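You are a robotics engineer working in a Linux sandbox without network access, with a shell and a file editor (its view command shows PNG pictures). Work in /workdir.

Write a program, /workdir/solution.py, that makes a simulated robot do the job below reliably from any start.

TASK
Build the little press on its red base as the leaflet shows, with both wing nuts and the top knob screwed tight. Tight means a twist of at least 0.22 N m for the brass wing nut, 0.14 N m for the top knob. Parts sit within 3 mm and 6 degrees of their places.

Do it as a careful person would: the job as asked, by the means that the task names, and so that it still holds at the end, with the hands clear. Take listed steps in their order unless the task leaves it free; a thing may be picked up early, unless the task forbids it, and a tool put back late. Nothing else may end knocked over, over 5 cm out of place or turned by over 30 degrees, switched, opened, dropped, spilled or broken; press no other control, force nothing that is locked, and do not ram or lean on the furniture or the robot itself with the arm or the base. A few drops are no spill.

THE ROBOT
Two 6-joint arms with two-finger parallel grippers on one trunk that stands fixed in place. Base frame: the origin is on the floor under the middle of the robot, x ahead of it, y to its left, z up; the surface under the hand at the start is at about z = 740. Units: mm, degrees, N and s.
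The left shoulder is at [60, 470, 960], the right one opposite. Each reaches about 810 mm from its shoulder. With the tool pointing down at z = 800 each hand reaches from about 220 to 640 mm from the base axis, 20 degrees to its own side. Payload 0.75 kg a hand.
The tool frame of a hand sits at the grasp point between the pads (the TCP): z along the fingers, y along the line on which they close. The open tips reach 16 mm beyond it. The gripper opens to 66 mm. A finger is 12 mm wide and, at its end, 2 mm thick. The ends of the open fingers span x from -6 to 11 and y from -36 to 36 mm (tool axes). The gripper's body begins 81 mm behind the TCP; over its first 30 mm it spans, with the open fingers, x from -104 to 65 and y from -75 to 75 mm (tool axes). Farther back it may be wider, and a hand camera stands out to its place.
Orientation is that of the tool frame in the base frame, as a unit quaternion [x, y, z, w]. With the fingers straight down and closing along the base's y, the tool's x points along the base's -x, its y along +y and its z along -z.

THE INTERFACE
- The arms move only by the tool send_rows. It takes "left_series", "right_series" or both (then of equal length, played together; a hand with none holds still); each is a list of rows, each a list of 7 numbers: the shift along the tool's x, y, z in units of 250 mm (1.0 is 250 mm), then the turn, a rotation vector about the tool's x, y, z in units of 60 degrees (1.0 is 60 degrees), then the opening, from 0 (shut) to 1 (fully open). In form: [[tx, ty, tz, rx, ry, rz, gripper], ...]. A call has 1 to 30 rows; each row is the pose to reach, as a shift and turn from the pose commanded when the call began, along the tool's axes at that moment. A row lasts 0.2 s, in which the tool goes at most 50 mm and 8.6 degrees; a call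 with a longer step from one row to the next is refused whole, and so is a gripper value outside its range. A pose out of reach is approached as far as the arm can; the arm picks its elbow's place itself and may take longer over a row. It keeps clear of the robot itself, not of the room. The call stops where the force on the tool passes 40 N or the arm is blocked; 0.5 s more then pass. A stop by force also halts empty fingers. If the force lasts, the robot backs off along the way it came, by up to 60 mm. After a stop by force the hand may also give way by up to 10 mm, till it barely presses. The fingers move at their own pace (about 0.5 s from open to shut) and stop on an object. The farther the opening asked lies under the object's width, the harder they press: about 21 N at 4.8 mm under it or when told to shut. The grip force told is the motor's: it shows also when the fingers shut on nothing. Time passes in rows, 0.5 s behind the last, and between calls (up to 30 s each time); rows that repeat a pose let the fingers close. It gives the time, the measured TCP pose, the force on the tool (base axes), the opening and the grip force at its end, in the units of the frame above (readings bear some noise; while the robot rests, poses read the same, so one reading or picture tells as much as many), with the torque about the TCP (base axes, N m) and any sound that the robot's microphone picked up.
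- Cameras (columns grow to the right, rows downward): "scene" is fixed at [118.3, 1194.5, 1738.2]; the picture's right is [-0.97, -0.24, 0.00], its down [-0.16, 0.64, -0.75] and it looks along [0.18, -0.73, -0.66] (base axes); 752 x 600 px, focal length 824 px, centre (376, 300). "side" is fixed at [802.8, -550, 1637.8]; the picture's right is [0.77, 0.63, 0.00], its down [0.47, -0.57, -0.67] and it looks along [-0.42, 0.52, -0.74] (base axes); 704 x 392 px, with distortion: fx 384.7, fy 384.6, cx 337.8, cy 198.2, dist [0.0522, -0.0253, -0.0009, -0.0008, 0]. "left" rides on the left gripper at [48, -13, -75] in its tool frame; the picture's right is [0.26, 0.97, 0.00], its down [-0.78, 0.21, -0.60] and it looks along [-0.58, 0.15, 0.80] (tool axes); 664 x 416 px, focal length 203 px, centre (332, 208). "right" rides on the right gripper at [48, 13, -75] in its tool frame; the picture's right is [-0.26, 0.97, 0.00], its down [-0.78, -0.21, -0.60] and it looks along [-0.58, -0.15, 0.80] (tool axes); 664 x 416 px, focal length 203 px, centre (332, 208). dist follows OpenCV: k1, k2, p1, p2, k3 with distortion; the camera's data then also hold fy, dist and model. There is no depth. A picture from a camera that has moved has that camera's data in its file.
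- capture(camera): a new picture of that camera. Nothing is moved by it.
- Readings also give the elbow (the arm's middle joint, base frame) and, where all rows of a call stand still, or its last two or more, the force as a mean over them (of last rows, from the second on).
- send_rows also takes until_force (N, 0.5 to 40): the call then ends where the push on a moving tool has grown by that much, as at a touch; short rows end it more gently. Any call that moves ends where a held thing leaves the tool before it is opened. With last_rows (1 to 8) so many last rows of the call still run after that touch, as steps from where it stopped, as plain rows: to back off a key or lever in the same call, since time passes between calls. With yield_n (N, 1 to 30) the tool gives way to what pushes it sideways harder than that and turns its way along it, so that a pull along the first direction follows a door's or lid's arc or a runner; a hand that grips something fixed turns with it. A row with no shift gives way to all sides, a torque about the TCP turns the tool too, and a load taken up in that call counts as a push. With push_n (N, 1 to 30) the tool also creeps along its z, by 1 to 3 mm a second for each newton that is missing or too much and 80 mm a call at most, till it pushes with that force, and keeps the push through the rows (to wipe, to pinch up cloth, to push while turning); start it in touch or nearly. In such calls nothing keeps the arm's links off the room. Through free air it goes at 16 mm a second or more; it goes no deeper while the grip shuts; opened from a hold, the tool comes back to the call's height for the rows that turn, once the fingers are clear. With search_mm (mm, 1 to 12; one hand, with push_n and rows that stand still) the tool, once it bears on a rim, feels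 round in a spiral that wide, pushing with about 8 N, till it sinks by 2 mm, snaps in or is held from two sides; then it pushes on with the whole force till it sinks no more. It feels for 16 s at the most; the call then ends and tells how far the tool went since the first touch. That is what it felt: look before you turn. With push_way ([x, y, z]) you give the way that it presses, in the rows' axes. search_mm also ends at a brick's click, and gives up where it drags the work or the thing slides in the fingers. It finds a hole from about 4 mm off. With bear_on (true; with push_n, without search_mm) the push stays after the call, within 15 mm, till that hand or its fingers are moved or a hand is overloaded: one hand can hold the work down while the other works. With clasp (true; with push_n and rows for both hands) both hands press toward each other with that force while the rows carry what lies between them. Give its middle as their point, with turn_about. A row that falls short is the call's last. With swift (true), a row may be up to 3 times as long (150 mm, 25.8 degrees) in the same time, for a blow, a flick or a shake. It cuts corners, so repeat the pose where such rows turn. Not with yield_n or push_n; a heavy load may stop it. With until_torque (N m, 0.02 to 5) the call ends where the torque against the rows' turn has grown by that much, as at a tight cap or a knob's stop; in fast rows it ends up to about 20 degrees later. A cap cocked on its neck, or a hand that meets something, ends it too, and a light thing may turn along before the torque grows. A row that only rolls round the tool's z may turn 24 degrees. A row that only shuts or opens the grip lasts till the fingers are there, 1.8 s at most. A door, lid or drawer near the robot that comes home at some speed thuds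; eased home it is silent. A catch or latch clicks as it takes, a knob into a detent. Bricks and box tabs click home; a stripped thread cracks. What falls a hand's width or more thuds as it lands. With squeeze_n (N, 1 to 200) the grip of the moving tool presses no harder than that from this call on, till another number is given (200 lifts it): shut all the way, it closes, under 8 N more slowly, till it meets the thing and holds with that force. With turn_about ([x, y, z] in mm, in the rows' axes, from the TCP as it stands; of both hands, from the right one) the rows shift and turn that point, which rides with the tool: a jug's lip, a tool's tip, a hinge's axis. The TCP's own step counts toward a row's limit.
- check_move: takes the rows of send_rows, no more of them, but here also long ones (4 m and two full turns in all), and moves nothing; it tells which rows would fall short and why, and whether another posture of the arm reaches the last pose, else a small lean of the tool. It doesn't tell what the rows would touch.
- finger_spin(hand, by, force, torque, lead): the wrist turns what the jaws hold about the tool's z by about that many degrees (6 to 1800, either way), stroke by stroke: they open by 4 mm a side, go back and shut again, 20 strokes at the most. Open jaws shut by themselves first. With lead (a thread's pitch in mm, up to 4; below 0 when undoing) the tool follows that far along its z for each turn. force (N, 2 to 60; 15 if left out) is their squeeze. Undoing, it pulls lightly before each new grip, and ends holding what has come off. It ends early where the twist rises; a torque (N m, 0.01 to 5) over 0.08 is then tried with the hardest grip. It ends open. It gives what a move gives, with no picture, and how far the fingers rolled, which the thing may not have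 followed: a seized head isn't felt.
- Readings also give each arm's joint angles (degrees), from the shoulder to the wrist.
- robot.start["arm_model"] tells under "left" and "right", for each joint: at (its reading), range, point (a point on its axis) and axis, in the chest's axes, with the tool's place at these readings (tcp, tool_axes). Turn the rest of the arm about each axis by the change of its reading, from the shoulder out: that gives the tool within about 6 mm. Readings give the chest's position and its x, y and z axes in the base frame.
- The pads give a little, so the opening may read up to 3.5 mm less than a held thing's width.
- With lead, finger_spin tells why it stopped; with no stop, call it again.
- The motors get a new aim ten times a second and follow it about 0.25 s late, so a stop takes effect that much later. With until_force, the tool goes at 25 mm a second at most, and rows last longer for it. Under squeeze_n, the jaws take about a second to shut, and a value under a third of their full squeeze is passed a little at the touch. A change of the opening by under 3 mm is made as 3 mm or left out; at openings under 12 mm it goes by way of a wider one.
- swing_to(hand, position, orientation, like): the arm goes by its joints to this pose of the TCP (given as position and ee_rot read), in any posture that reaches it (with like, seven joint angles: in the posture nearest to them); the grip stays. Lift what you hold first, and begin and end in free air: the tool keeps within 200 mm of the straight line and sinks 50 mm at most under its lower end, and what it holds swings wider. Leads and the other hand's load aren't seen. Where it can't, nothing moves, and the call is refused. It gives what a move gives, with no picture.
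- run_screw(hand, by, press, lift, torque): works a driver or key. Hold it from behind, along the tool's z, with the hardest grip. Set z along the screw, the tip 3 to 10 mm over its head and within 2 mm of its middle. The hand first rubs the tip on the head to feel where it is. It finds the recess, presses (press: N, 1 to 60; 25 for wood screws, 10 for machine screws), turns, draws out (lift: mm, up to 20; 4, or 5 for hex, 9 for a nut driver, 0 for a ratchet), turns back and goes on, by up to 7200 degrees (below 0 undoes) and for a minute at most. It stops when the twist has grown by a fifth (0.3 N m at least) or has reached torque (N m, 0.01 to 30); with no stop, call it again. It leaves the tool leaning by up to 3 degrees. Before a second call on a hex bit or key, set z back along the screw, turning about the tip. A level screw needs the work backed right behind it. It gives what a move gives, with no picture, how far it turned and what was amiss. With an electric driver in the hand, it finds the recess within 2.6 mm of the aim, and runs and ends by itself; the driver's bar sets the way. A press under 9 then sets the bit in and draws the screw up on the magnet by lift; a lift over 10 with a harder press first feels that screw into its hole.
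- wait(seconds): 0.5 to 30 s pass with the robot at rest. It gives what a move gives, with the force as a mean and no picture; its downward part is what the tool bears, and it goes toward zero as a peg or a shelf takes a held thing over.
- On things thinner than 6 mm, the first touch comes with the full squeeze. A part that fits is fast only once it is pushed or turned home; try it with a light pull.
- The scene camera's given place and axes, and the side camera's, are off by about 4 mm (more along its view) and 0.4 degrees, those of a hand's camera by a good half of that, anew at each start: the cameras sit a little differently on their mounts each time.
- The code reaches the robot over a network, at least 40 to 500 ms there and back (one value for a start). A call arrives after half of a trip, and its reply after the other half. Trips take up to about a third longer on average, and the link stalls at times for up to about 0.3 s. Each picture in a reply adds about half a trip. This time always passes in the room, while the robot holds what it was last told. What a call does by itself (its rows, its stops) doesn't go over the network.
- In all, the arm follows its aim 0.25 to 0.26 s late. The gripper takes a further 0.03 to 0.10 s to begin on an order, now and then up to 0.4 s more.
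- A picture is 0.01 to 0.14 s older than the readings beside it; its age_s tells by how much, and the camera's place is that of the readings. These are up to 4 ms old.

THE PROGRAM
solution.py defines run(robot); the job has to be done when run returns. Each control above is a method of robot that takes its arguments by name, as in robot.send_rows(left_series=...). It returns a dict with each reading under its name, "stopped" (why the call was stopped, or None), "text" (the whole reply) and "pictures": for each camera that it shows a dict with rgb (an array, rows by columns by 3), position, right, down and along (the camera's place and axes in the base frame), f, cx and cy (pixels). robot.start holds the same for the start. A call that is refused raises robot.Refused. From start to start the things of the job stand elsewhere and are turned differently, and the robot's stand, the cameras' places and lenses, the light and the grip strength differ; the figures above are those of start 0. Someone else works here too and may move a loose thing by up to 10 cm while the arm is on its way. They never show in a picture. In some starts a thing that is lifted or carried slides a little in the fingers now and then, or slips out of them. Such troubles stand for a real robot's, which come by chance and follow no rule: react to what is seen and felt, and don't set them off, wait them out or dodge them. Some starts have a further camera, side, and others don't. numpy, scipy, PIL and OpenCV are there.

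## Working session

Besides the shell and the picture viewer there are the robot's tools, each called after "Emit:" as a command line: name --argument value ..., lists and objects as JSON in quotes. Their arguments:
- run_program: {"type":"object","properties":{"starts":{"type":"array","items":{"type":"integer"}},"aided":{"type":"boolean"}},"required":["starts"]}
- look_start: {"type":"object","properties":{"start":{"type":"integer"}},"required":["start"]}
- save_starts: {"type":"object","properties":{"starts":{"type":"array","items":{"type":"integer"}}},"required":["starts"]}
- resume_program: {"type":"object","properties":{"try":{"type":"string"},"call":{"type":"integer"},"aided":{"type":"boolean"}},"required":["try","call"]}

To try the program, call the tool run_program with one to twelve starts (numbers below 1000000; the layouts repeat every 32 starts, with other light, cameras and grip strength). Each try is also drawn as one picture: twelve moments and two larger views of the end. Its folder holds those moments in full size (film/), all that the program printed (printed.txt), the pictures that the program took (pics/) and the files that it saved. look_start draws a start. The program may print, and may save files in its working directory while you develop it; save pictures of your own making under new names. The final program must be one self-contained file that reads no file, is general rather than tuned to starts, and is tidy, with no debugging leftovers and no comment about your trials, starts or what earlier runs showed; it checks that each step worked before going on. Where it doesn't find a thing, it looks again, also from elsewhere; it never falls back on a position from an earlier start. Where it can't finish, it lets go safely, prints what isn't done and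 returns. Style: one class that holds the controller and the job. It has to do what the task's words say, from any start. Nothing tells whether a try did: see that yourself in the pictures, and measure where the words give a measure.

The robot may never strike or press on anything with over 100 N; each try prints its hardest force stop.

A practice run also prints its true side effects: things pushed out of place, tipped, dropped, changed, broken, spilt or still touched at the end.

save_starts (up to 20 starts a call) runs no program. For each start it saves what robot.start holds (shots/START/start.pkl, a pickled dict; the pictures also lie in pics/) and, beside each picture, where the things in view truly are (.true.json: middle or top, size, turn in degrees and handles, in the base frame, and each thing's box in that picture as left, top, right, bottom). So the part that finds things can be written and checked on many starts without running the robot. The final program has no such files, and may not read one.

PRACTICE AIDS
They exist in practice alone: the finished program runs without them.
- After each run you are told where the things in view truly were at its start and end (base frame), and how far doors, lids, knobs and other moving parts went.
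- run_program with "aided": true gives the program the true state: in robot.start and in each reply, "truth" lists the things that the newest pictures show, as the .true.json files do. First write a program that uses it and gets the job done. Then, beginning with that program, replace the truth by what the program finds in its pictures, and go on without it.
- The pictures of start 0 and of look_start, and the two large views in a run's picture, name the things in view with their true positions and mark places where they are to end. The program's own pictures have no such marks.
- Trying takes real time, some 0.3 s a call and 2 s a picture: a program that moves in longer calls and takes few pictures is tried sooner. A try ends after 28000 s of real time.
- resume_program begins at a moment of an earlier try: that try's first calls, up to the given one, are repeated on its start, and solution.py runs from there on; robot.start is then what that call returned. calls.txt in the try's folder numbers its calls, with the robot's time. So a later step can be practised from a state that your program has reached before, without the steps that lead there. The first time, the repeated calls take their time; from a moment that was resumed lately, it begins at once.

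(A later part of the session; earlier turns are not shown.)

```bash
cd /workdir; cat dev/src/10_head.py dev/src/40_room.py
```

```text
"""Builds the little press on its red base.

Each arm is calibrated against the base with its hand camera. Every part is found
by its colours, measured by fitting a model of it to the edges in a picture, carried
(by way of the table where one grip cannot do it) and guided home by sight.
Lengths are in mm and angles in degrees; a pose is a 4 x 4 matrix.
"""
from contextlib import suppress
from functools import cache
from itertools import islice, pairwise
from types import SimpleNamespace

import cv2
import numpy as np
from scipy.optimize import least_squares
from scipy.spatial import ConvexHull, cKDTree
from scipy.spatial.transform import Rotation

X, Y, Z = range(3)
TABLE_Z = 740.0


# ------------------------------------------------------------------ poses

def shift(x=0.0, y=0.0, z=0.0):
    offset = np.stack(np.broadcast_arrays(x, y, z), -1)
    pose = np.tile(np.eye(4), offset.shape[:-1] + (1, 1))
    pose[..., :3, 3] = offset
    return pose


def turn(axis, degrees):
    angle = np.radians(degrees)
    i, j = (axis + 1) % 3, (axis + 2) % 3
    pose = np.tile(np.eye(4), np.shape(angle) + (1, 1))
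    pose[..., i, i] = pose[..., j, j] = np.cos(angle)
    pose[..., j, i] = np.sin(angle)
    pose[..., i, j] = -np.sin(angle)
    return pose


def inverse(pose):
    return np.linalg.inv(pose)


def apply(pose, points):
    return np.asarray(points, float) @ np.swapaxes(pose[..., :3, :3], -1, -2) + (
        pose[:3, 3] if pose.ndim == 2 else pose[..., None, :3, 3])


def from_twist(twist):
    """The pose for a shift and a rotation vector."""
    pose = shift(*twist[:3])
    pose[:3, :3] = Rotation.from_rotvec(twist[3:], degrees=True).as_matrix()
    return pose


def to_twist(pose):
    spin = Rotation.from_matrix(pose[..., :3, :3]).as_rotvec(degrees=True)
    return np.concatenate([pose[..., :3, 3], spin], -1)


def from_axes(position, axes):
    pose = shift(*position)
    pose[:3, :3] = Rotation.from_matrix(np.transpose(axes)).as_matrix()
    return pose


def carry_over(pose):
    """The matrix that takes twists from the frame at pose into the frame it is given in."""
    axes = pose[:3, :3]
    lever = np.radians(np.cross(pose[:3, 3], axes.T).T)
    return np.block([[axes, lever], [np.zeros((3, 3)), axes]])


def spread(*sigmas):
    return np.diag(np.square(np.array(sigmas, float)))


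def yaw_of(pose):
    return np.degrees(np.arctan2(pose[1, 0], pose[0, 0]))


def tilt_of(pose):
    return np.degrees(np.arccos(np.clip(pose[..., 2, 2], -1, 1)))


def wrap(degrees, period=360):
    return (degrees + period / 2) % period - period / 2


def ramp(value, low, high):
    return np.clip((value - low) / (high - low), 0, 1)


# ------------------------------------------------------------------ the arms

DOWN = turn(Y, 180)
UPPER_ARM = shift(60, 0, 300)
FOREARM = shift(z=300)
HAND = shift(z=200)
FULL_GAP = 66.0
FINGERTIP = np.array([3.6, 0.0, 16.0])
CAMERA = np.array([48.0, 0.0, -75.0])
JOINT_LOW = np.array([-120, -95, 31, -120, 14, -170])
JOINT_HIGH = np.array([120, 64.5, 165, 120, 121, 170])
MOST_STRAIN = 13.3


def link_poses(joints):
    """Upper arm, forearm and tool, seen from the shoulder."""
    waist, shoulder, elbow, twist, pitch, roll = np.moveaxis(joints, -1, 0)
    upper = turn(Z, waist) @ turn(Y, shoulder)
    fore = upper @ UPPER_ARM @ turn(Y, elbow)
    return upper, fore, fore @ FOREARM @ turn(Z, twist) @ turn(Y, pitch) @ turn(Z, roll) @ HAND


def forward(joints):
    return link_poses(joints)[2]


def backward(tool):
    """The joint angles for tool poses seen from the shoulder; NaN where out of reach."""
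    x, y, z = np.moveaxis((tool @ inverse(HAND))[..., :3, 3], -1, 0)
    upper, fore = np.linalg.norm(UPPER_ARM[:3, 3]), FOREARM[2, 3]
    span = np.sqrt(x * x + y * y + z * z)
    line = np.degrees(np.arctan2(np.hypot(x, y), z))
    with np.errstate(invalid='ignore'):
        above = np.degrees(np.arccos((upper ** 2 + span ** 2 - fore ** 2) / (2 * upper * span)))
        below = np.degrees(np.arccos((fore ** 2 + span ** 2 - upper ** 2) / (2 * fore * span)))
    waist = np.degrees(np.arctan2(y, x))
    shoulder = line - above - np.degrees(np.arctan2(UPPER_ARM[0, 3], UPPER_ARM[2, 3]))
    wrist = turn(Y, -line - below) @ turn(Z, -waist) @ tool
    twist = np.degrees(np.arctan2(wrist[..., 1, 2], wrist[..., 0, 2]))
    roll = np.degrees(np.arctan2(wrist[..., 2, 1], -wrist[..., 2, 0]))
    return np.stack([waist, shoulder, line + below - shoulder, twist, tilt_of(wrist), roll], -1)


def room_in_joints(joints):
    """Degrees left to the nearest joint limit; below zero where the posture is not to be had."""
    room = np.minimum(joints - JOINT_LOW, JOINT_HIGH - joints).min(-1)
    return np.nan_to_num(room, nan=-99.0)


def joint_play(joints):
    """By how much each motor's aim leads its joint: the middle and half the width of that band."""
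    upper, fore, tool = link_poses(joints)
    elbow, wrist = fore[:3, 3], (fore @ FOREARM)[:3, 3]
    weights = [(0.7 * elbow, 7.8), ((elbow + wrist) / 2, 9.8), (0.6 * wrist + 0.4 * tool[:3, 3], 9.8)]
    pitch_axis = (fore @ turn(Z, joints[3]))[:3, Y]
    hinges = [(0, np.zeros(3), upper[:3, Y]), (1, elbow, upper[:3, Y]),
              (2, wrist, fore[:3, Z]), (2, wrist, pitch_axis)]
    load = np.zeros(6)
    load[1:5] = [sum(np.cross(at - pivot, (0, 0, -weight)) @ axis for at, weight in weights[first:]) / 1000
                 for first, pivot, axis in hinges]
    middle = -np.array([0, 0.12, 0.11, 0.9, 0.3, 0]) * load
    half = np.array([0.13, 0.15, 0.1, 0.13, 0.25, 0.12]) + np.array([0, 0.07, 0.1, 0.3, 0.1, 0]) * np.abs(load)
    return middle, half


def strain(joints, load):
    """The torque, in N m, that the arm's weight and a load at the tool put on the shoulder."""
    _, fore, tool = link_poses(joints)
    elbow, wrist, tip = (np.hypot(pose[..., X, 3], pose[..., Y, 3]) for pose in (fore, fore @ FOREARM, tool))
    return (10.4 * elbow + 10.8 * wrist + (3.9 + load) * tip) / 1000


def in_turns(path):
    """The postures after the first of a path on which shoulder and elbow take turns to draw a stretched arm in.

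    Together their friction would read as a force at the tool, and stop it.
    """
    for start, end in pairwise(path):
        for low, high in pairwise(np.linspace(start, end, int(abs(end[2] - start[2]) / 6) + 2)):
            if high[1] < low[1] and low[2] - 1 < high[2] and low[2] < 56:
                for shoulder, elbow, like in ((low[1], low[2] - .6, low), (high[1] - .5, low[2] - 1, high),
                                              (high[1], low[2] - 1, high)):
                    wrist = forward(np.r_[like[0], shoulder, elbow, like[3:]]) @ inverse(HAND)
                    wrist[:3, :3] = forward(like)[:3, :3]
                    yield backward(wrist @ HAND)
            yield high


def paced(start, aim, stride, slow):
    """The motors' aims for the rows from start to aim: slower at both ends, and where the arm is stretched."""
    fine = np.linspace(start, aim, 61)
    poses = forward(fine)
    steps = np.linalg.norm(to_twist(inverse(poses[:-1]) @ poses[1:]).reshape(-1, 2, 3), axis=2)
    needs = (steps / (stride, 22 if np.allclose(aim[:5], start[:5]) else 8)).max(1)
    bends = np.abs(np.diff(fine[:, 2])) / np.interp(fine[1:, 2], (30, 60, 90), (1.5, 4, 12))
    clock = np.r_[0, np.cumsum(slow * np.maximum(needs, bends) + 1e-6)]
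    ticks = np.linspace(0, clock[-1], int(clock[-1]) + 2)[1:]
    if len(ticks) > 2:
        ticks = np.sort(np.r_[ticks, ticks[0] / 3, ticks[-1] - ticks[0] / 3])
    return [start + (aim - start) * share for share in np.interp(ticks, clock, np.linspace(0, 1, 61))]


# ------------------------------------------------------------------ room to move

MAP_CORNER, MAP_CELL, MAP_SIZE = np.array([100, -900]), 2, (450, 900)
MARGINS = np.array([0, 2, 4, 6, 8, 10, 12, 14, 16, 18, 22, 26, 32])
THICK = 10
ROBOT_STAND = [box(0, 175, -680, 680, 0, 835), rod(95, 0, 1000, x=60, y=470), rod(95, 0, 1000, x=60, y=-470)]


def height_map(bodies):
    """For each of the margins, the height above which a point keeps that far from all bodies."""
    heights = np.full(MAP_SIZE, TABLE_Z - 7, np.float32)
    pieces = ROBOT_STAND + [apply(pose, piece) for shape, pose in bodies for piece in shape.pieces]
    for corners in sorted(pieces, key=lambda corners: corners[:, 2].max()):
        cells = ((corners[:, :2] - MAP_CORNER) / MAP_CELL)[:, ::-1]
        cv2.fillConvexPoly(heights, cv2.convexHull((cells * 16).round().astype(np.int32)),
                           float(corners[:, 2].max()), shift=4)
    heights, layers = heights.round().astype(np.int16), []
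    for step in range(MARGINS[-1] // MAP_CELL + 1):
        if step * MAP_CELL in MARGINS:
            layers.append(heights.ravel() + step * MAP_CELL)
        element = cv2.MORPH_RECT if step % 5 in (1, 3) else cv2.MORPH_CROSS
        heights = cv2.dilate(heights, cv2.getStructuringElement(element, (3, 3)))
    return np.array(layers)


def clearance(layers, poses, points):
    """How far the points keep from the bodies, in each of the poses; -2 if they meet one."""
    rows = (shift(*MAP_CELL / 2 - MAP_CORNER) @ poses)[:, :3] / [[MAP_CELL], [MAP_CELL], [1]]
    places = rows.reshape(-1, 4).astype(np.float32) @ np.insert(points, 3, 1, 1).T.astype(np.float32)
    x, y, z = places.astype(np.int32).reshape(len(poses), 3, -1).transpose(1, 0, 2)
    cells = x * MAP_SIZE[1] + y
    near = z < layers[-1].take(cells, mode='clip')
    clear = np.full(cells.shape, len(MARGINS), np.int8)
    clear[near] = (z[near] >= layers.take(cells[near], 1, mode='clip')).sum(0, dtype=np.int8)
    return np.r_[-2, MARGINS][clear.min(1)]


def thinned(points, step):
    return points[np.unique((points / step).round(), axis=0, return_index=True)[1]]


def thick_points(*bounds):
    """Points whose balls of radius THICK cover the surface of a box."""
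    bounds = np.reshape(bounds, (3, 2)) + (THICK, -THICK)
    axes = [np.linspace(low, high, int(np.ceil((high - low) / (1.5 * THICK))) + 1) for low, high in bounds]
    points = np.stack(np.meshgrid(*axes), -1).reshape(-1, 3)
    return points[(points[:, :, None] == bounds).any((1, 2))]


ONE_FINGER = make_shape(finger_pieces(0)[:2], 5).points
ONE_FINGER = np.vstack([thinned(ONE_FINGER, 6), box(-1.25, 8.5, 0, 1.6, 16, 16)[::2]])
HAND_BODY = np.vstack([thick_points(-48, 23, -79, 79, -105, -72), thick_points(13, 69, -30, 30, -99, -64),
                       thick_points(-114, -38, -26, 26, -138, -88), thick_points(-40, 36, -36, 36, -235, -110)])
FOREARM_BODY = thick_points(22, 42, -42, 42, 50, 340)


def finger_points(gap):
    finger = ONE_FINGER + (0, gap / 2, 0)
    return np.vstack([finger, finger * (1, -1, 1)])


def arm_clearance(arm, joints, points, layers):
    """The clearance of forearm, hand and the points that ride with the tool, for each posture."""
    _, fore, tool = arm.stand @ np.array(link_poses(joints + arm.offsets))
    body = np.minimum(clearance(layers, tool, HAND_BODY), clearance(layers, fore, FOREARM_BODY))
    return np.minimum(clearance(layers, tool, points), body - THICK)


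def tool_pose(arm, joints=None):
    return arm.stand @ forward((arm.joints if joints is None else joints) + arm.offsets)


def joints_for(arm, tool):
    return backward(inverse(arm.stand) @ tool) - arm.offsets


def straight(arm, start, goal):
    """The postures along a straight line between two tool poses."""
    way, spin = goal[:3, 3] - start[:3, 3], to_twist(inverse(start) @ goal)[3:]
    count = int(max(np.linalg.norm(way) / 25, np.linalg.norm(spin) / 7)) + 1
    poses = [shift(*way * k) @ start @ from_twist(np.r_[0, 0, 0, spin * k]) for k in np.arange(1, count + 1) / count]
    path = joints_for(arm, np.array(poses))
    if room_in_joints(path).min() < -14:
        raise RuntimeError('out of reach')
    return path


def find_path(arm, goal, points, layers):
    """Postures that lead from where the arm is to the goal posture through free air, or None."""
    def near(joints):
        tool = tool_pose(arm, joints)
        inward = (arm.shoulder[:3, 3] - tool[:3, 3]) * (1, 1, 0)
        inward /= np.linalg.norm(inward)
        tools = [shift(*inward * back + (0, 0, up)) @ tool for up in (25, 60, 110, 170) for back in (0, 50, 130)]
        drawn_in = [(joints[0], *posture, joints[5]) for posture in ((-20, 105, 0, 90), (-5, 85, 0, 65))]
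        postures = np.vstack([joints_for(arm, np.array(tools)), drawn_in])
        return [joints, *postures[room_in_joints(postures) > -7]]

    def length(a, b):
        return np.linalg.norm((a - b) * (9, 9, 7, 4, 4, 1.5))

    @cache
    def cost(a, b):
        span = length(nodes[a], nodes[b])
        postures = np.linspace(nodes[a], nodes[b], int(span / 12) + 2)
        clear = arm_clearance(arm, postures[1:], points, layers)
        steps, tools = np.diff(tool_pose(arm, postures)[:, :3, 3], axis=0), tool_pose(arm, postures[1:])
        sideways = np.hypot(*steps[:, :2].T) / (np.linalg.norm(steps, axis=1) + 1e-6)
        aside = np.min([np.linalg.norm(tools[:, :2, 3] - end[:2, 3], axis=1) for end in ends], 0)
        low = np.maximum(TABLE_Z + 100 - apply(tools, points)[..., 2].min(1), 0) * (aside > 60)
        awkward = np.square(22 - clear) / 8 + 60 * sideways * ramp(clear, 14, 4) + low / 15 + 1e3 * (clear < 0)
        if arm.held:
            awkward += np.square(np.maximum(min(map(tilt_of, ends)) - tilt_of(tools), 0) / 12)
            awkward += np.maximum(tools[:, 2, 3] - TABLE_Z - 220, 0) / 60
        return span + 60 * (span > 0) + span * awkward.mean()

    ends = tool_pose(arm), tool_pose(arm, goal)
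    nodes = near(arm.joints)
    middle = len(nodes)
    nodes += near(goal)
    routes = [(0, a, b, middle) for a in range(middle) for b in range(middle, len(nodes))]
    best, least = None, np.inf
    for span, route in sorted((sum(length(nodes[a], nodes[b]) for a, b in pairwise(route)), route) for route in routes):
        if span >= least:
            break
        total = 0
        for a, b in pairwise(route):
            total += cost(a, b) if total < least else 0
        if total < least:
            best, least = route, total
    return [nodes[b] for a, b in pairwise(best) if a != b] if least < 4e4 else None
```

```bash
cd /workdir; cat dev/src/50_plan.py dev/src/60_control.py
```

```text
# ------------------------------------------------------------------ grasps and plans

PAD = np.array([3.6, 0.0, 11.0])
RELAY_COST = 5.0
FIRST_TURN = 60
TABLE_FRONT = 200
BEAM_SEAT = shift(z=74) @ turn(Z, 90)
ELBOW_ROOM = SimpleNamespace(pieces=[rod(210, 0, 1)])
END_FOR_END = shift(z=STAVE_HEIGHT) @ turn(X, 180)


def around(angles, x=0.0, z=0.0):
    """Places at radius x and height z whose y lies along the radius."""
    return turn(Z, np.array(angles, float)) @ shift(x, 0, z) @ turn(Z, -90)


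def grasp_family(places, width, most_lean, cost=0.0, final=True, step=10.0):
    """Tool poses that close along the y of the places. Only final ones can bring a part into the press."""
    leans = np.unique(np.linspace(-most_lean, most_lean, 2 * round(most_lean / step) + 1))
    return [(place @ turn(Z, half) @ turn(Y, lean) @ DOWN @ shift(*-PAD), width, cost, final)
            for place in places for half in (0, 180) for lean in leans]


def finger_depth(shape, grasp, width):
    """How deep the closing fingers would cut into a shape in a grasp."""
    points = apply(grasp, np.vstack([finger_points(width + more) for more in (2, 5, 9)]))
    return -np.maximum.reduceat(points @ shape.planes[:, :3].T + shape.planes[:, 3], shape.first, -1).min()


def stave_grasps():
    """Grasps on a stave's slats, shallower where the next slat is in the way.

    They are the dearer the more the hand camera then looks along the stave.
    """
    for slat in (-22.6, 0, 22.6):
        for deep, width, _, final in grasp_family(shift(-STAVE_RADIUS) @ around([slat], 49.9, 70), 8, 70):
            for step in (0, 2, 4, 6):
                pose = shift(*step * deep[:2, Z], 0.7 * step) @ deep
                if finger_depth(SHAPES['stave'], pose, width) < -0.3:
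                    break
            corners = apply(inverse(pose), box(-8, -8, -28, 28, 0, STAVE_HEIGHT)[:4]).reshape(2, 2, 3) - CAMERA
            near_edge = corners[corners[:, 1, 0].argmax()]
            foot, top = np.degrees(np.arctan2(near_edge[:, 0], near_edge[:, 2]))
            yield pose, width, abs(slat) / 30 + step / 4 + 3 * ramp(foot - top, 15, 0), final


def nut_pinches():
    """Grasps aslant across a lying wing nut, for one that can be got at from one side only."""
    for angle, x, z, width, cost in ((0, 14, 13, 19, 6), (18, 11, 11, 24.5, 5), (35, 9, 11, 28, 5),
                                     (52, 5, 10.5, 34, 2), (72, 1.7, 12.5, 39.5, 4)):
        places = shift([-x, x], 0, z) @ turn(X, -90) @ turn(Z, [-angle, angle])
        yield from grasp_family(places, width, 60, cost, False, 5)


def resting(shape, tilt):
    """The pose of a shape, tilted so, that lies on the table with its middle over the origin."""
    corners = apply(tilt, shape.corners)
    return shift(*-(corners.min(0) + corners.max(0))[:2] / 2, -corners[:, 2].min()) @ tilt


def make_kind(name, seats, grasps, period, entry, spare, look_alike=0, drop=0.0, foot=(0, 0, 0), pitch=0.0,
              weight=0.0, axis=X, rests=(0,), rolls=(0,), puts=((0, 0),)):
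    """What there is to know about one kind of part.

    seats: its places on the base; drop: how high over them it is let go; entry: how much higher
    its point foot first meets them; period and look_alike: the turns after which it fits and looks
    the same again; spare: how much wider than the part the fingers open; pitch: that of its thread;
    weight: in N, where it matters; rests: the tilts about axis in which it may lie, and rolls: how it may then roll;
    puts: the tilts in which it may be set down, each with the one in which it then comes to rest.
    """
    shape = SHAPES[name]
    points = thinned(shape.points, 7)
    nearness = cKDTree(points)
    poses, widths, costs, final = (np.array(column) for column in zip(*grasps))
    depths = np.array([finger_depth(shape, pose, width) for pose, width in zip(poses, widths)])
    usable = (depths < 1) & (nearness.query(apply(poses, HAND_BODY))[0].min(1) > THICK + 8)
    poses, widths, costs, final = (column[usable] for column in (poses, widths, costs + ramp(depths, -0.5, 1), final))
    lies = []
    for tilt in rests:
        for roll in rolls if tilt == 90 else (0,):
            rest = resting(shape, turn(axis, tilt) @ turn(Z, roll))
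            span = 360 if tilt % 180 else look_alike
            count = max(1, round(np.radians(span) * np.hypot(*apply(rest, points)[:, :2].T).max() / 7.5))
            lies.append(turn(Z, (np.arange(count) - count // 2) * span / count) @ rest)
    return SimpleNamespace(
        name=name, shape=shape, points=points, radius=np.hypot(*points[:, :2].T).max(), seats=seats,
        middle=(points.min(0) + points.max(0)) / 2, turns=turn(Z, np.arange(0, 360, period)), round=period <= 20,
        entry=entry, spare=spare, drop=drop, foot=foot, pitch=pitch, look_alike=look_alike, lies=lies,
        rests=[resting(shape, turn(axis, tilt)) for tilt in rests],
        stands=np.array([[resting(shape, turn(axis, tilt)) for tilt in put] for put in puts]),
        weight=weight, grasps=poses, widths=widths, costs=costs, final=final)


HALF_ROUND = range(0, 180, 30)
KINDS = {kind.name: kind for kind in (
    make_kind('plate', [shift(z=FLOOR_Z)], grasp_family(around(range(0, 180, 15), z=18), 15.4, 57, step=9.5),
              period=15, entry=6, spare=24),
    make_kind('stave', list(turn(Z, np.arange(5) * 72) @ shift(STAVE_RADIUS + 0.2, 0, FLOOR_Z)),
              [*stave_grasps(), *grasp_family([shift(-3.5, 0, 70)], 57, 126, 4, step=14),
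               *grasp_family(shift(-3.5, 0, [36, 9]), 57, 168, 4.5, False, 14)],
              period=360, entry=7.5, spare=20, look_alike=360,
              axis=Y, rests=(0, 86, -90, 180), puts=((0, 0), (86, 86), (-90, -90))),
    make_kind('hoop', [shift(z=72)], grasp_family(around(range(0, 360, 20), 58.1, 10), 3.2, 42),
              period=20, entry=5, spare=20, drop=19),
    make_kind('beam', [BEAM_SEAT],
              grasp_family(around([90], z=59), 32, 63) + grasp_family(around(HALF_ROUND, z=88), 17.5, 63, 2, False),
              period=180, entry=31, spare=24, look_alike=180, foot=(0, 0, 50), weight=3.5, rests=(0, 112)),
    make_kind('nut', [shift(0, side * POST_Y, 146) for side in (-1, 1)],
              grasp_family(around([0], z=14.5), 41.5, 170, step=5)
              + grasp_family([shift(0, 2, 5.6) @ turn(X, -90)], 11.3, 35, 3, False, 5)
              + list(nut_pinches()),
              period=15, entry=2, spare=16, look_alike=180, drop=7, pitch=1.25,
              rests=(0, 90, 119), rolls=(0, -14, 14), puts=((0, 0), (18, 0), (35, 0), (90, 90), (119, 119))),
    make_kind('wheel', [BEAM_SEAT @ shift(z=96)],
              grasp_family(around([a + b for a in (22, 45, 68) for b in range(0, 360, 90)], 41, 7), 8, 50),
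              period=90, entry=13.5, spare=18, look_alike=90),
    make_kind('knob', [BEAM_SEAT @ shift(z=108)],
              grasp_family(around(HALF_ROUND[1:], z=18), 26, 52) + grasp_family(around([0], z=18), 26, 179),
              period=15, entry=2, spare=20, drop=6, pitch=1.0,
              rests=(0, 62, 90, 180), puts=((0, 0), (18, 0), (62, 62), (90, 90))))}


def nearest_rest(kind, pose):
    return max(kind.rests, key=lambda rest: rest[2, :3] @ pose[2, :3])


def spot_of(kind, pose):
    """The place on the table at which a part's nearest way to rest comes nearest to pose."""
    rest = nearest_rest(kind, pose)
    spot = pose @ inverse(rest)
    yaw = turn(Z, np.degrees(np.arctan2(spot[1, 0] - spot[0, 1], spot[0, 0] + spot[1, 1])))
    return shift(*(apply(pose, kind.middle) - apply(yaw @ rest, kind.middle))[:2], TABLE_Z) @ yaw


def levelled(kind, pose):
    """A part's pose without the slant that it cannot have, or need not be gripped with, on the table."""
    level = spot_of(kind, pose) @ nearest_rest(kind, pose)
    rise = apply(pose, kind.middle)[2] - apply(level, kind.middle)[2]
    return shift(z=rise) @ level if rise < 5 and level[2, :3] @ pose[2, :3] > 0.92 else pose


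def station_costs(arm, tools, gap, lift, layers, leeway, weight=0.0):
    """How awkward each tool pose is, with the way up from it; infinite where it is not to be had."""
    lean, points = 180 - tilt_of(tools), finger_points(gap)
    costs = np.full(lean.shape, np.inf)
    steep = lean < 75
    joints, raised = joints_for(arm, tools[steep]), joints_for(arm, shift(z=lift) @ tools[steep])
    room = np.minimum(room_in_joints(joints), room_in_joints(raised))
    awkward = np.square(np.maximum(10 - room, 0) / 7) + np.square(lean[steep] / 30) + np.square(joints[:, 5] / 170)
    if weight:
        awkward += np.square(np.maximum(strain(raised, weight) - MOST_STRAIN + 0.3, 0) / 0.35)
        awkward += np.square(np.maximum(48 - raised[:, 2], 0) / 5)
    awkward[room < -5] = np.inf
    within = np.flatnonzero(room >= -5)
    for first in range(0, len(within), 300):
        some = within[first:first + 300]
        clear = arm_clearance(arm, joints[some], points, layers)
        awkward[some] += np.where(clear < 0, np.inf, 12 * np.square(np.maximum(1 - clear / leeway, 0)))
    costs[steep] = awkward
    return costs


def grasp_costs(arms, kind, poses, spare, lift, layers, leeway=8):
    """The cost of each grasp on a part at each of the poses: poses by arms by grasps."""
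    costs = np.zeros((len(poses), len(arms), len(kind.grasps)))
    for width in np.unique(kind.widths):
        tools, gap = poses[:, None] @ kind.grasps[kind.widths == width], min(width + spare, FULL_GAP)
        for number, arm in enumerate(arms):
            costs[:, number, kind.widths == width] = station_costs(arm, tools, gap, lift, layers, leeway, kind.weight)
    return costs


def goal_costs(arms, kind, seat, layers):
    """The poses in which a part may be let go over a seat, and the cost of each grasp there."""
    goals = shift(z=kind.drop) @ seat @ kind.turns
    judged = shift(z=4) @ goals if kind.name == 'hoop' else goals
    costs = np.where(kind.final, grasp_costs(arms, kind, judged, 10, kind.entry + 25, layers, 3.5), np.inf)
    if kind.pitch:
        steps = FIRST_TURN * len(goals) // 360
        costs = np.max([np.roll(costs, step, 0) for step in range(steps + 1)], 0)
        for number, arm in enumerate(arms):
            roll = joints_for(arm, goals[:, None] @ kind.grasps)[..., 5]
            costs[:, number][roll > JOINT_HIGH[5] - FIRST_TURN] = np.inf
    return goals, costs


def free_places(kind, ways, layers, base):
    """Poses in which a part may be set down in these ways, and those it then rests in.

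    They are spread over the free table, beginning where both arms reach.
    """
    taken = (layers[0] > TABLE_Z).astype(np.uint8).reshape(MAP_SIZE)
    edge = base[0, 3] - TABLE_FRONT + 10 + kind.middle[2] * (kind.name != 'beam')
    taken[:int(edge - MAP_CORNER[0]) // MAP_CELL] = 1
    free = cv2.distanceTransform(1 - taken, cv2.DIST_L2, 3) * MAP_CELL

    def room(points):
        return free[tuple(np.moveaxis((points[..., :2] - MAP_CORNER) // MAP_CELL, -1, 0).astype(int))]

    count, apart, yaw_step = (24, 60, 30) if len(ways) * len(kind.grasps) < 400 else (10, 85, 72)
    spots = np.mgrid[-180:170:10, -500:501:10].reshape(2, -1).T + base[:2, 3]
    merit = np.minimum(room(spots) - kind.radius, 45) - np.abs(spots[:, 1]) / 12 - spots[:, 0] / 20
    merit[np.hypot(spots[:, 0] - 60, np.abs(spots[:, 1]) + 470) < 640] += 100
    merit[room(spots) < min(kind.radius, 45) + 14] = -np.inf
    chosen = []
    while len(chosen) < count and np.isfinite(merit.max()):
        chosen.append(spots[merit.argmax()])
        merit[np.linalg.norm(spots - chosen[-1], axis=1) < apart] = -np.inf
    places = np.array([shift(*spot, TABLE_Z) @ turn(Z, yaw) @ way
                       for spot in chosen for yaw in range(0, 360, yaw_step) for way in ways]).reshape(-1, 2, 4, 4)
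    return places[room(apply(places, kind.points)).min((1, 2)) > 12].swapaxes(0, 1)


def relay_costs(arms, kind, puts, stands, at_goals, layers):
    """The cost of each grasp for setting a part down in each of the puts and going on from there."""
    at_puts = grasp_costs(arms, kind, puts, kind.spare, 15, layers)
    at_stands = at_puts[cKDTree(puts.reshape(-1, 16)).query(stands.reshape(-1, 16))[1]] + kind.costs
    finish = np.where((tilt_of(stands) < 10)[:, None, None], at_goals.min(0), np.inf)
    via = np.full(at_puts.shape, np.inf)
    for _ in range(3):
        rest = (at_stands + np.minimum(finish, via.min(0))).min((1, 2), keepdims=True)
        via = at_puts + rest + RELAY_COST
    return via


def plan_leg(arms, part, at_start, targets, rests, onward):
    """The best of the moves that take a part to one of the targets, from which the onward costs are given."""
    total = at_start + onward
    target, arm, grasp = np.unravel_index(total.argmin(), total.shape)
    return SimpleNamespace(part=part, cost=total.min(), arm=arms[arm], grasp=part.kind.grasps[grasp], seat=None,
                           width=part.kind.widths[grasp], origin=part.pose, target=targets[target], rest=rests[target])


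def cheapest(plans):
    return min(plans, key=lambda plan: plan.cost)


# ------------------------------------------------------------------ the controller and the job

PARKED = np.array([28.0, -28, 113, 0, 95, 0])
SURVEY = np.array([[-30.0, 15, 80, 0, 100, 0], [-45, 15, 80, 0, 40, -150], [-15, 0, 110, 0, 40, -150],
                   [15, 0, 95, 0, 55, -150]])
ELSEWHERE = np.array([[0, 0, 0, 0, 0, 0], [8, 0, 0, 0, 8, 55], [-6, -12, 16, 0, 5, 110]])
ON_AXIS = np.array([0, 0, 10.0])
TIGHT = {'nut': 0.36, 'knob': 0.28}
MOST_SETBACKS = 24
MOST_MOVES = 70


class PressBuilder:
    """Drives the two arms through the job. A step that does not work raises RuntimeError."""

    def __init__(self, robot):
        self.robot = robot
        self.arms = [self.make_arm(side, robot.start) for side in ('left', 'right')]
        self.cameras = [camera for camera in ('scene', 'side') if camera in robot.start['pictures']]
        self.base = self.leaflet = None
        self.parts, self.mistakes = [], []
        self.shunned = {name: np.zeros((2, len(kind.grasps))) for name, kind in KINDS.items()}

    # -------------------------------------------------------------- arms and their calibration

    @staticmethod
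    def read_pose(reply, side):
        pose = shift(*reply[side + '_position'])
        pose[:3, :3] = Rotation.from_quat(reply[side + '_ee_rot']).as_matrix()
        return pose

    def make_arm(self, side, start):
        shoulder = shift(*np.add(start['chest position'], start['arm_model'][side]['point'][1]))
        tool, picture, gap = self.read_pose(start, side), start['pictures'][side], start[side + '_finger_gap']
        given_mount = inverse(tool) @ given_pose(picture)
        mount = fit_mount(picture, given_mount, gap)
        joints, sign = backward(inverse(shoulder) @ tool), np.sign(shoulder[1, 3])
        return SimpleNamespace(
            side=side, mirror=np.array([sign, 1, 1, sign, 1, sign]), shoulder=shoulder, given_mount=given_mount,
            seen_mount=mount, stand=shoulder, offsets=np.zeros(6), mount=mount, errors=np.zeros(15), sightings=[],
            joints=joints, aim=joints + joint_play(joints)[0], gap=gap, opening=1.0, reply=start,
            held=None, grip=None, plan=None, parked=False, free_force=3.5)

    def calibrate(self, arm):
        """Fits the joints' zeros, the arm's stand and the camera's turn to all sightings of the base."""
        joints, seen, weights = (np.array(column) for column in zip(*arm.sightings))
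        usual = np.array([1.5, 1.5, 1.5, 3, 2, 2, 7, 7, 5, .5, .5, .1, .2, .2, .2])

        def misfit(errors):
            arm.offsets, arm.stand = errors[:6], arm.shoulder @ from_twist(errors[6:12])
            arm.mount = shift(*FINGERTIP) @ from_twist(np.r_[0, 0, 0, errors[12:]]) @ shift(*-FINGERTIP) @ arm.seen_mount
            gaps = to_twist(inverse(self.base) @ tool_pose(arm, joints) @ arm.mount @ seen)
            gaps = np.einsum('nij,nj->ni', weights, gaps)
            return np.r_[(gaps / (1 + np.square(gaps).sum(1, keepdims=True) / 200) ** 0.25).ravel(), errors / usual]

        arm.errors = least_squares(misfit, arm.errors, x_scale=usual, max_nfev=20).x
        misfit(arm.errors)

    def sight_base(self, arm, view):
        """Measures the base in a hand's picture and refines that arm's calibration with it."""
        fit = fit_base_freely(view, self.base, 50 if len(arm.sightings) < 3 else 12)
        if fit.quality > 0.4 and fit.weight > 200:
            seen = inverse(view.pose) @ fit.pose
            lever = carry_over(inverse(seen))
            doubt = inverse(fit.knowledge + 1e-3 * np.eye(6)) + lever @ spread(.4, .4, .4, .1, .1, .1) @ lever.T
            arm.sightings.append((arm.joints, seen, inverse(np.linalg.cholesky(doubt))))
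            self.calibrate(arm)
        return fit

    def look_round(self, arms, point, distances, leeway):
        """Yields arms with their pictures of a point, from postures as unlike each other as can be."""
        tools = np.array([shift(*point) @ turn(Z, yaw) @ turn(Y, lean) @ DOWN @ shift(-15, 0, -away)
                          for yaw in range(0, 360, 30) for lean in (-40, -25, -10, 10, 25, 40) for away in distances])
        layers = height_map(self.bodies())
        costs = np.array([station_costs(arm, tools, FULL_GAP, 0, layers, leeway) for arm in arms])
        postures = np.array([joints_for(arm, tools) for arm in arms]) * (1, 1, 1, 1, 1, .5)
        apart = np.where(costs < 4, 90 - 12 * costs, -np.inf)
        while np.isfinite(apart.max()):
            number, best = np.unravel_index(apart.argmax(), apart.shape)
            arm, unlike = arms[number], np.linalg.norm(postures[number] - postures[number, best], axis=1)
            apart[number] = np.fmin(apart[number], np.where(unlike > 15, unlike - 12 * costs[number], -np.inf))
            with suppress(RuntimeError):
                self.set_opening(arm, FULL_GAP)
                self.travel(arm, tools[best])
                yield arm, self.look(arm)

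    def calibrate_on_base(self, arm):
        for _, view in islice(self.look_round([arm], apply(self.base, (0, 0, 40)), (205, 245), 22), 10):
            self.sight_base(arm, view)
            if len(arm.sightings) >= 5:
                return
        if len(arm.sightings) < 3:
            raise RuntimeError('the base cannot be made out')

    # -------------------------------------------------------------- moving

    def send(self, arm, aims, hold=0, slow=1, **options):
        """Plays the motors' aims as rows. Returns why the arm stopped short, or None."""
        stride = 28 if arm.held else 45
        steps = [step for start, aim in pairwise([arm.aim, *aims]) for step in paced(start, aim, stride, slow)]
        steps += steps[-1:] * hold
        for first in range(0, len(steps), 30):
            some = np.array(steps[first:first + 30])
            twists = to_twist(inverse(forward(arm.aim)) @ forward(some)) / np.repeat([250, 60], 3)
            rows = [[*map(float, twist), float(arm.opening)] for twist in twists]
            arm.reply = self.robot.send_rows(**{arm.side + '_series': rows}, **options)
            arm.gap = arm.reply[arm.side + '_finger_gap']
            arm.joints = backward(inverse(arm.shoulder) @ self.read_pose(arm.reply, arm.side))
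            arm.aim = arm.joints.copy() if arm.reply['stopped'] else some[-1]
            if arm.held and arm.gap < arm.plan.width / 2:
                self.forget(arm.held)
                arm.held = None
                raise RuntimeError('it slipped out of the fingers')
            if arm.reply['stopped']:
                return arm.reply['stopped']
        return None

    def drive(self, arm, path, free=True, hold=0, slow=1):
        """Takes the joints along a path, leading each by the play that its friction leaves.

        A free arm's miss at the end tells where its motors truly aim. The friction of
        a stretched arm reads as a force, so after a stop such an arm tries again, more slowly.
        """
        middle, half = joint_play(arm.joints)
        side = np.clip((arm.aim - arm.joints - middle) / half, -1, 1)
        aims, legs, postures = [], list(pairwise([arm.joints, *path])), [arm.joints, *path]
        if free and (slow > 1 or arm.held and arm.held.kind.weight) and np.array(postures)[:, 2].min() < 56:
            postures[1:] = in_turns(postures)
        for last, joints in pairwise(postures):
            side = np.clip(side + 4 * (joints - last), -1, 1)
            middle, half = joint_play(joints)
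            aims.append(joints + middle + side * half)
        if self.send(arm, aims, hold, slow):
            if slow > 2 or arm.joints[2] > 65:
                raise RuntimeError('the arm was stopped on its way')
            detours = [np.linalg.norm([a - arm.joints, b - arm.joints, a - b], axis=1) @ (1, 1, -1) for a, b in legs]
            self.drive(arm, path[np.argmin(detours):], free, hold, slow + 1)
        elif free:
            arm.aim = arm.aim + 0.4 * (arm.joints - path[-1])

    def relax(self, arm, **options):
        """Aims the motors at the middle of their play, so that the tool pushes on nothing."""
        for _ in range(2):
            if not self.send(arm, [arm.joints + joint_play(arm.joints)[0]], **options):
                return
        raise RuntimeError('the arm is caught')

    @staticmethod
    def set_opening(arm, gap):
        """Has the fingers go to this gap with the next move."""
        arm.opening = float(np.clip(gap / FULL_GAP, 0, 1))

    def set_gap(self, arm, gap, **options):
        self.set_opening(arm, gap)
        self.send(arm, [arm.aim], **options)
```

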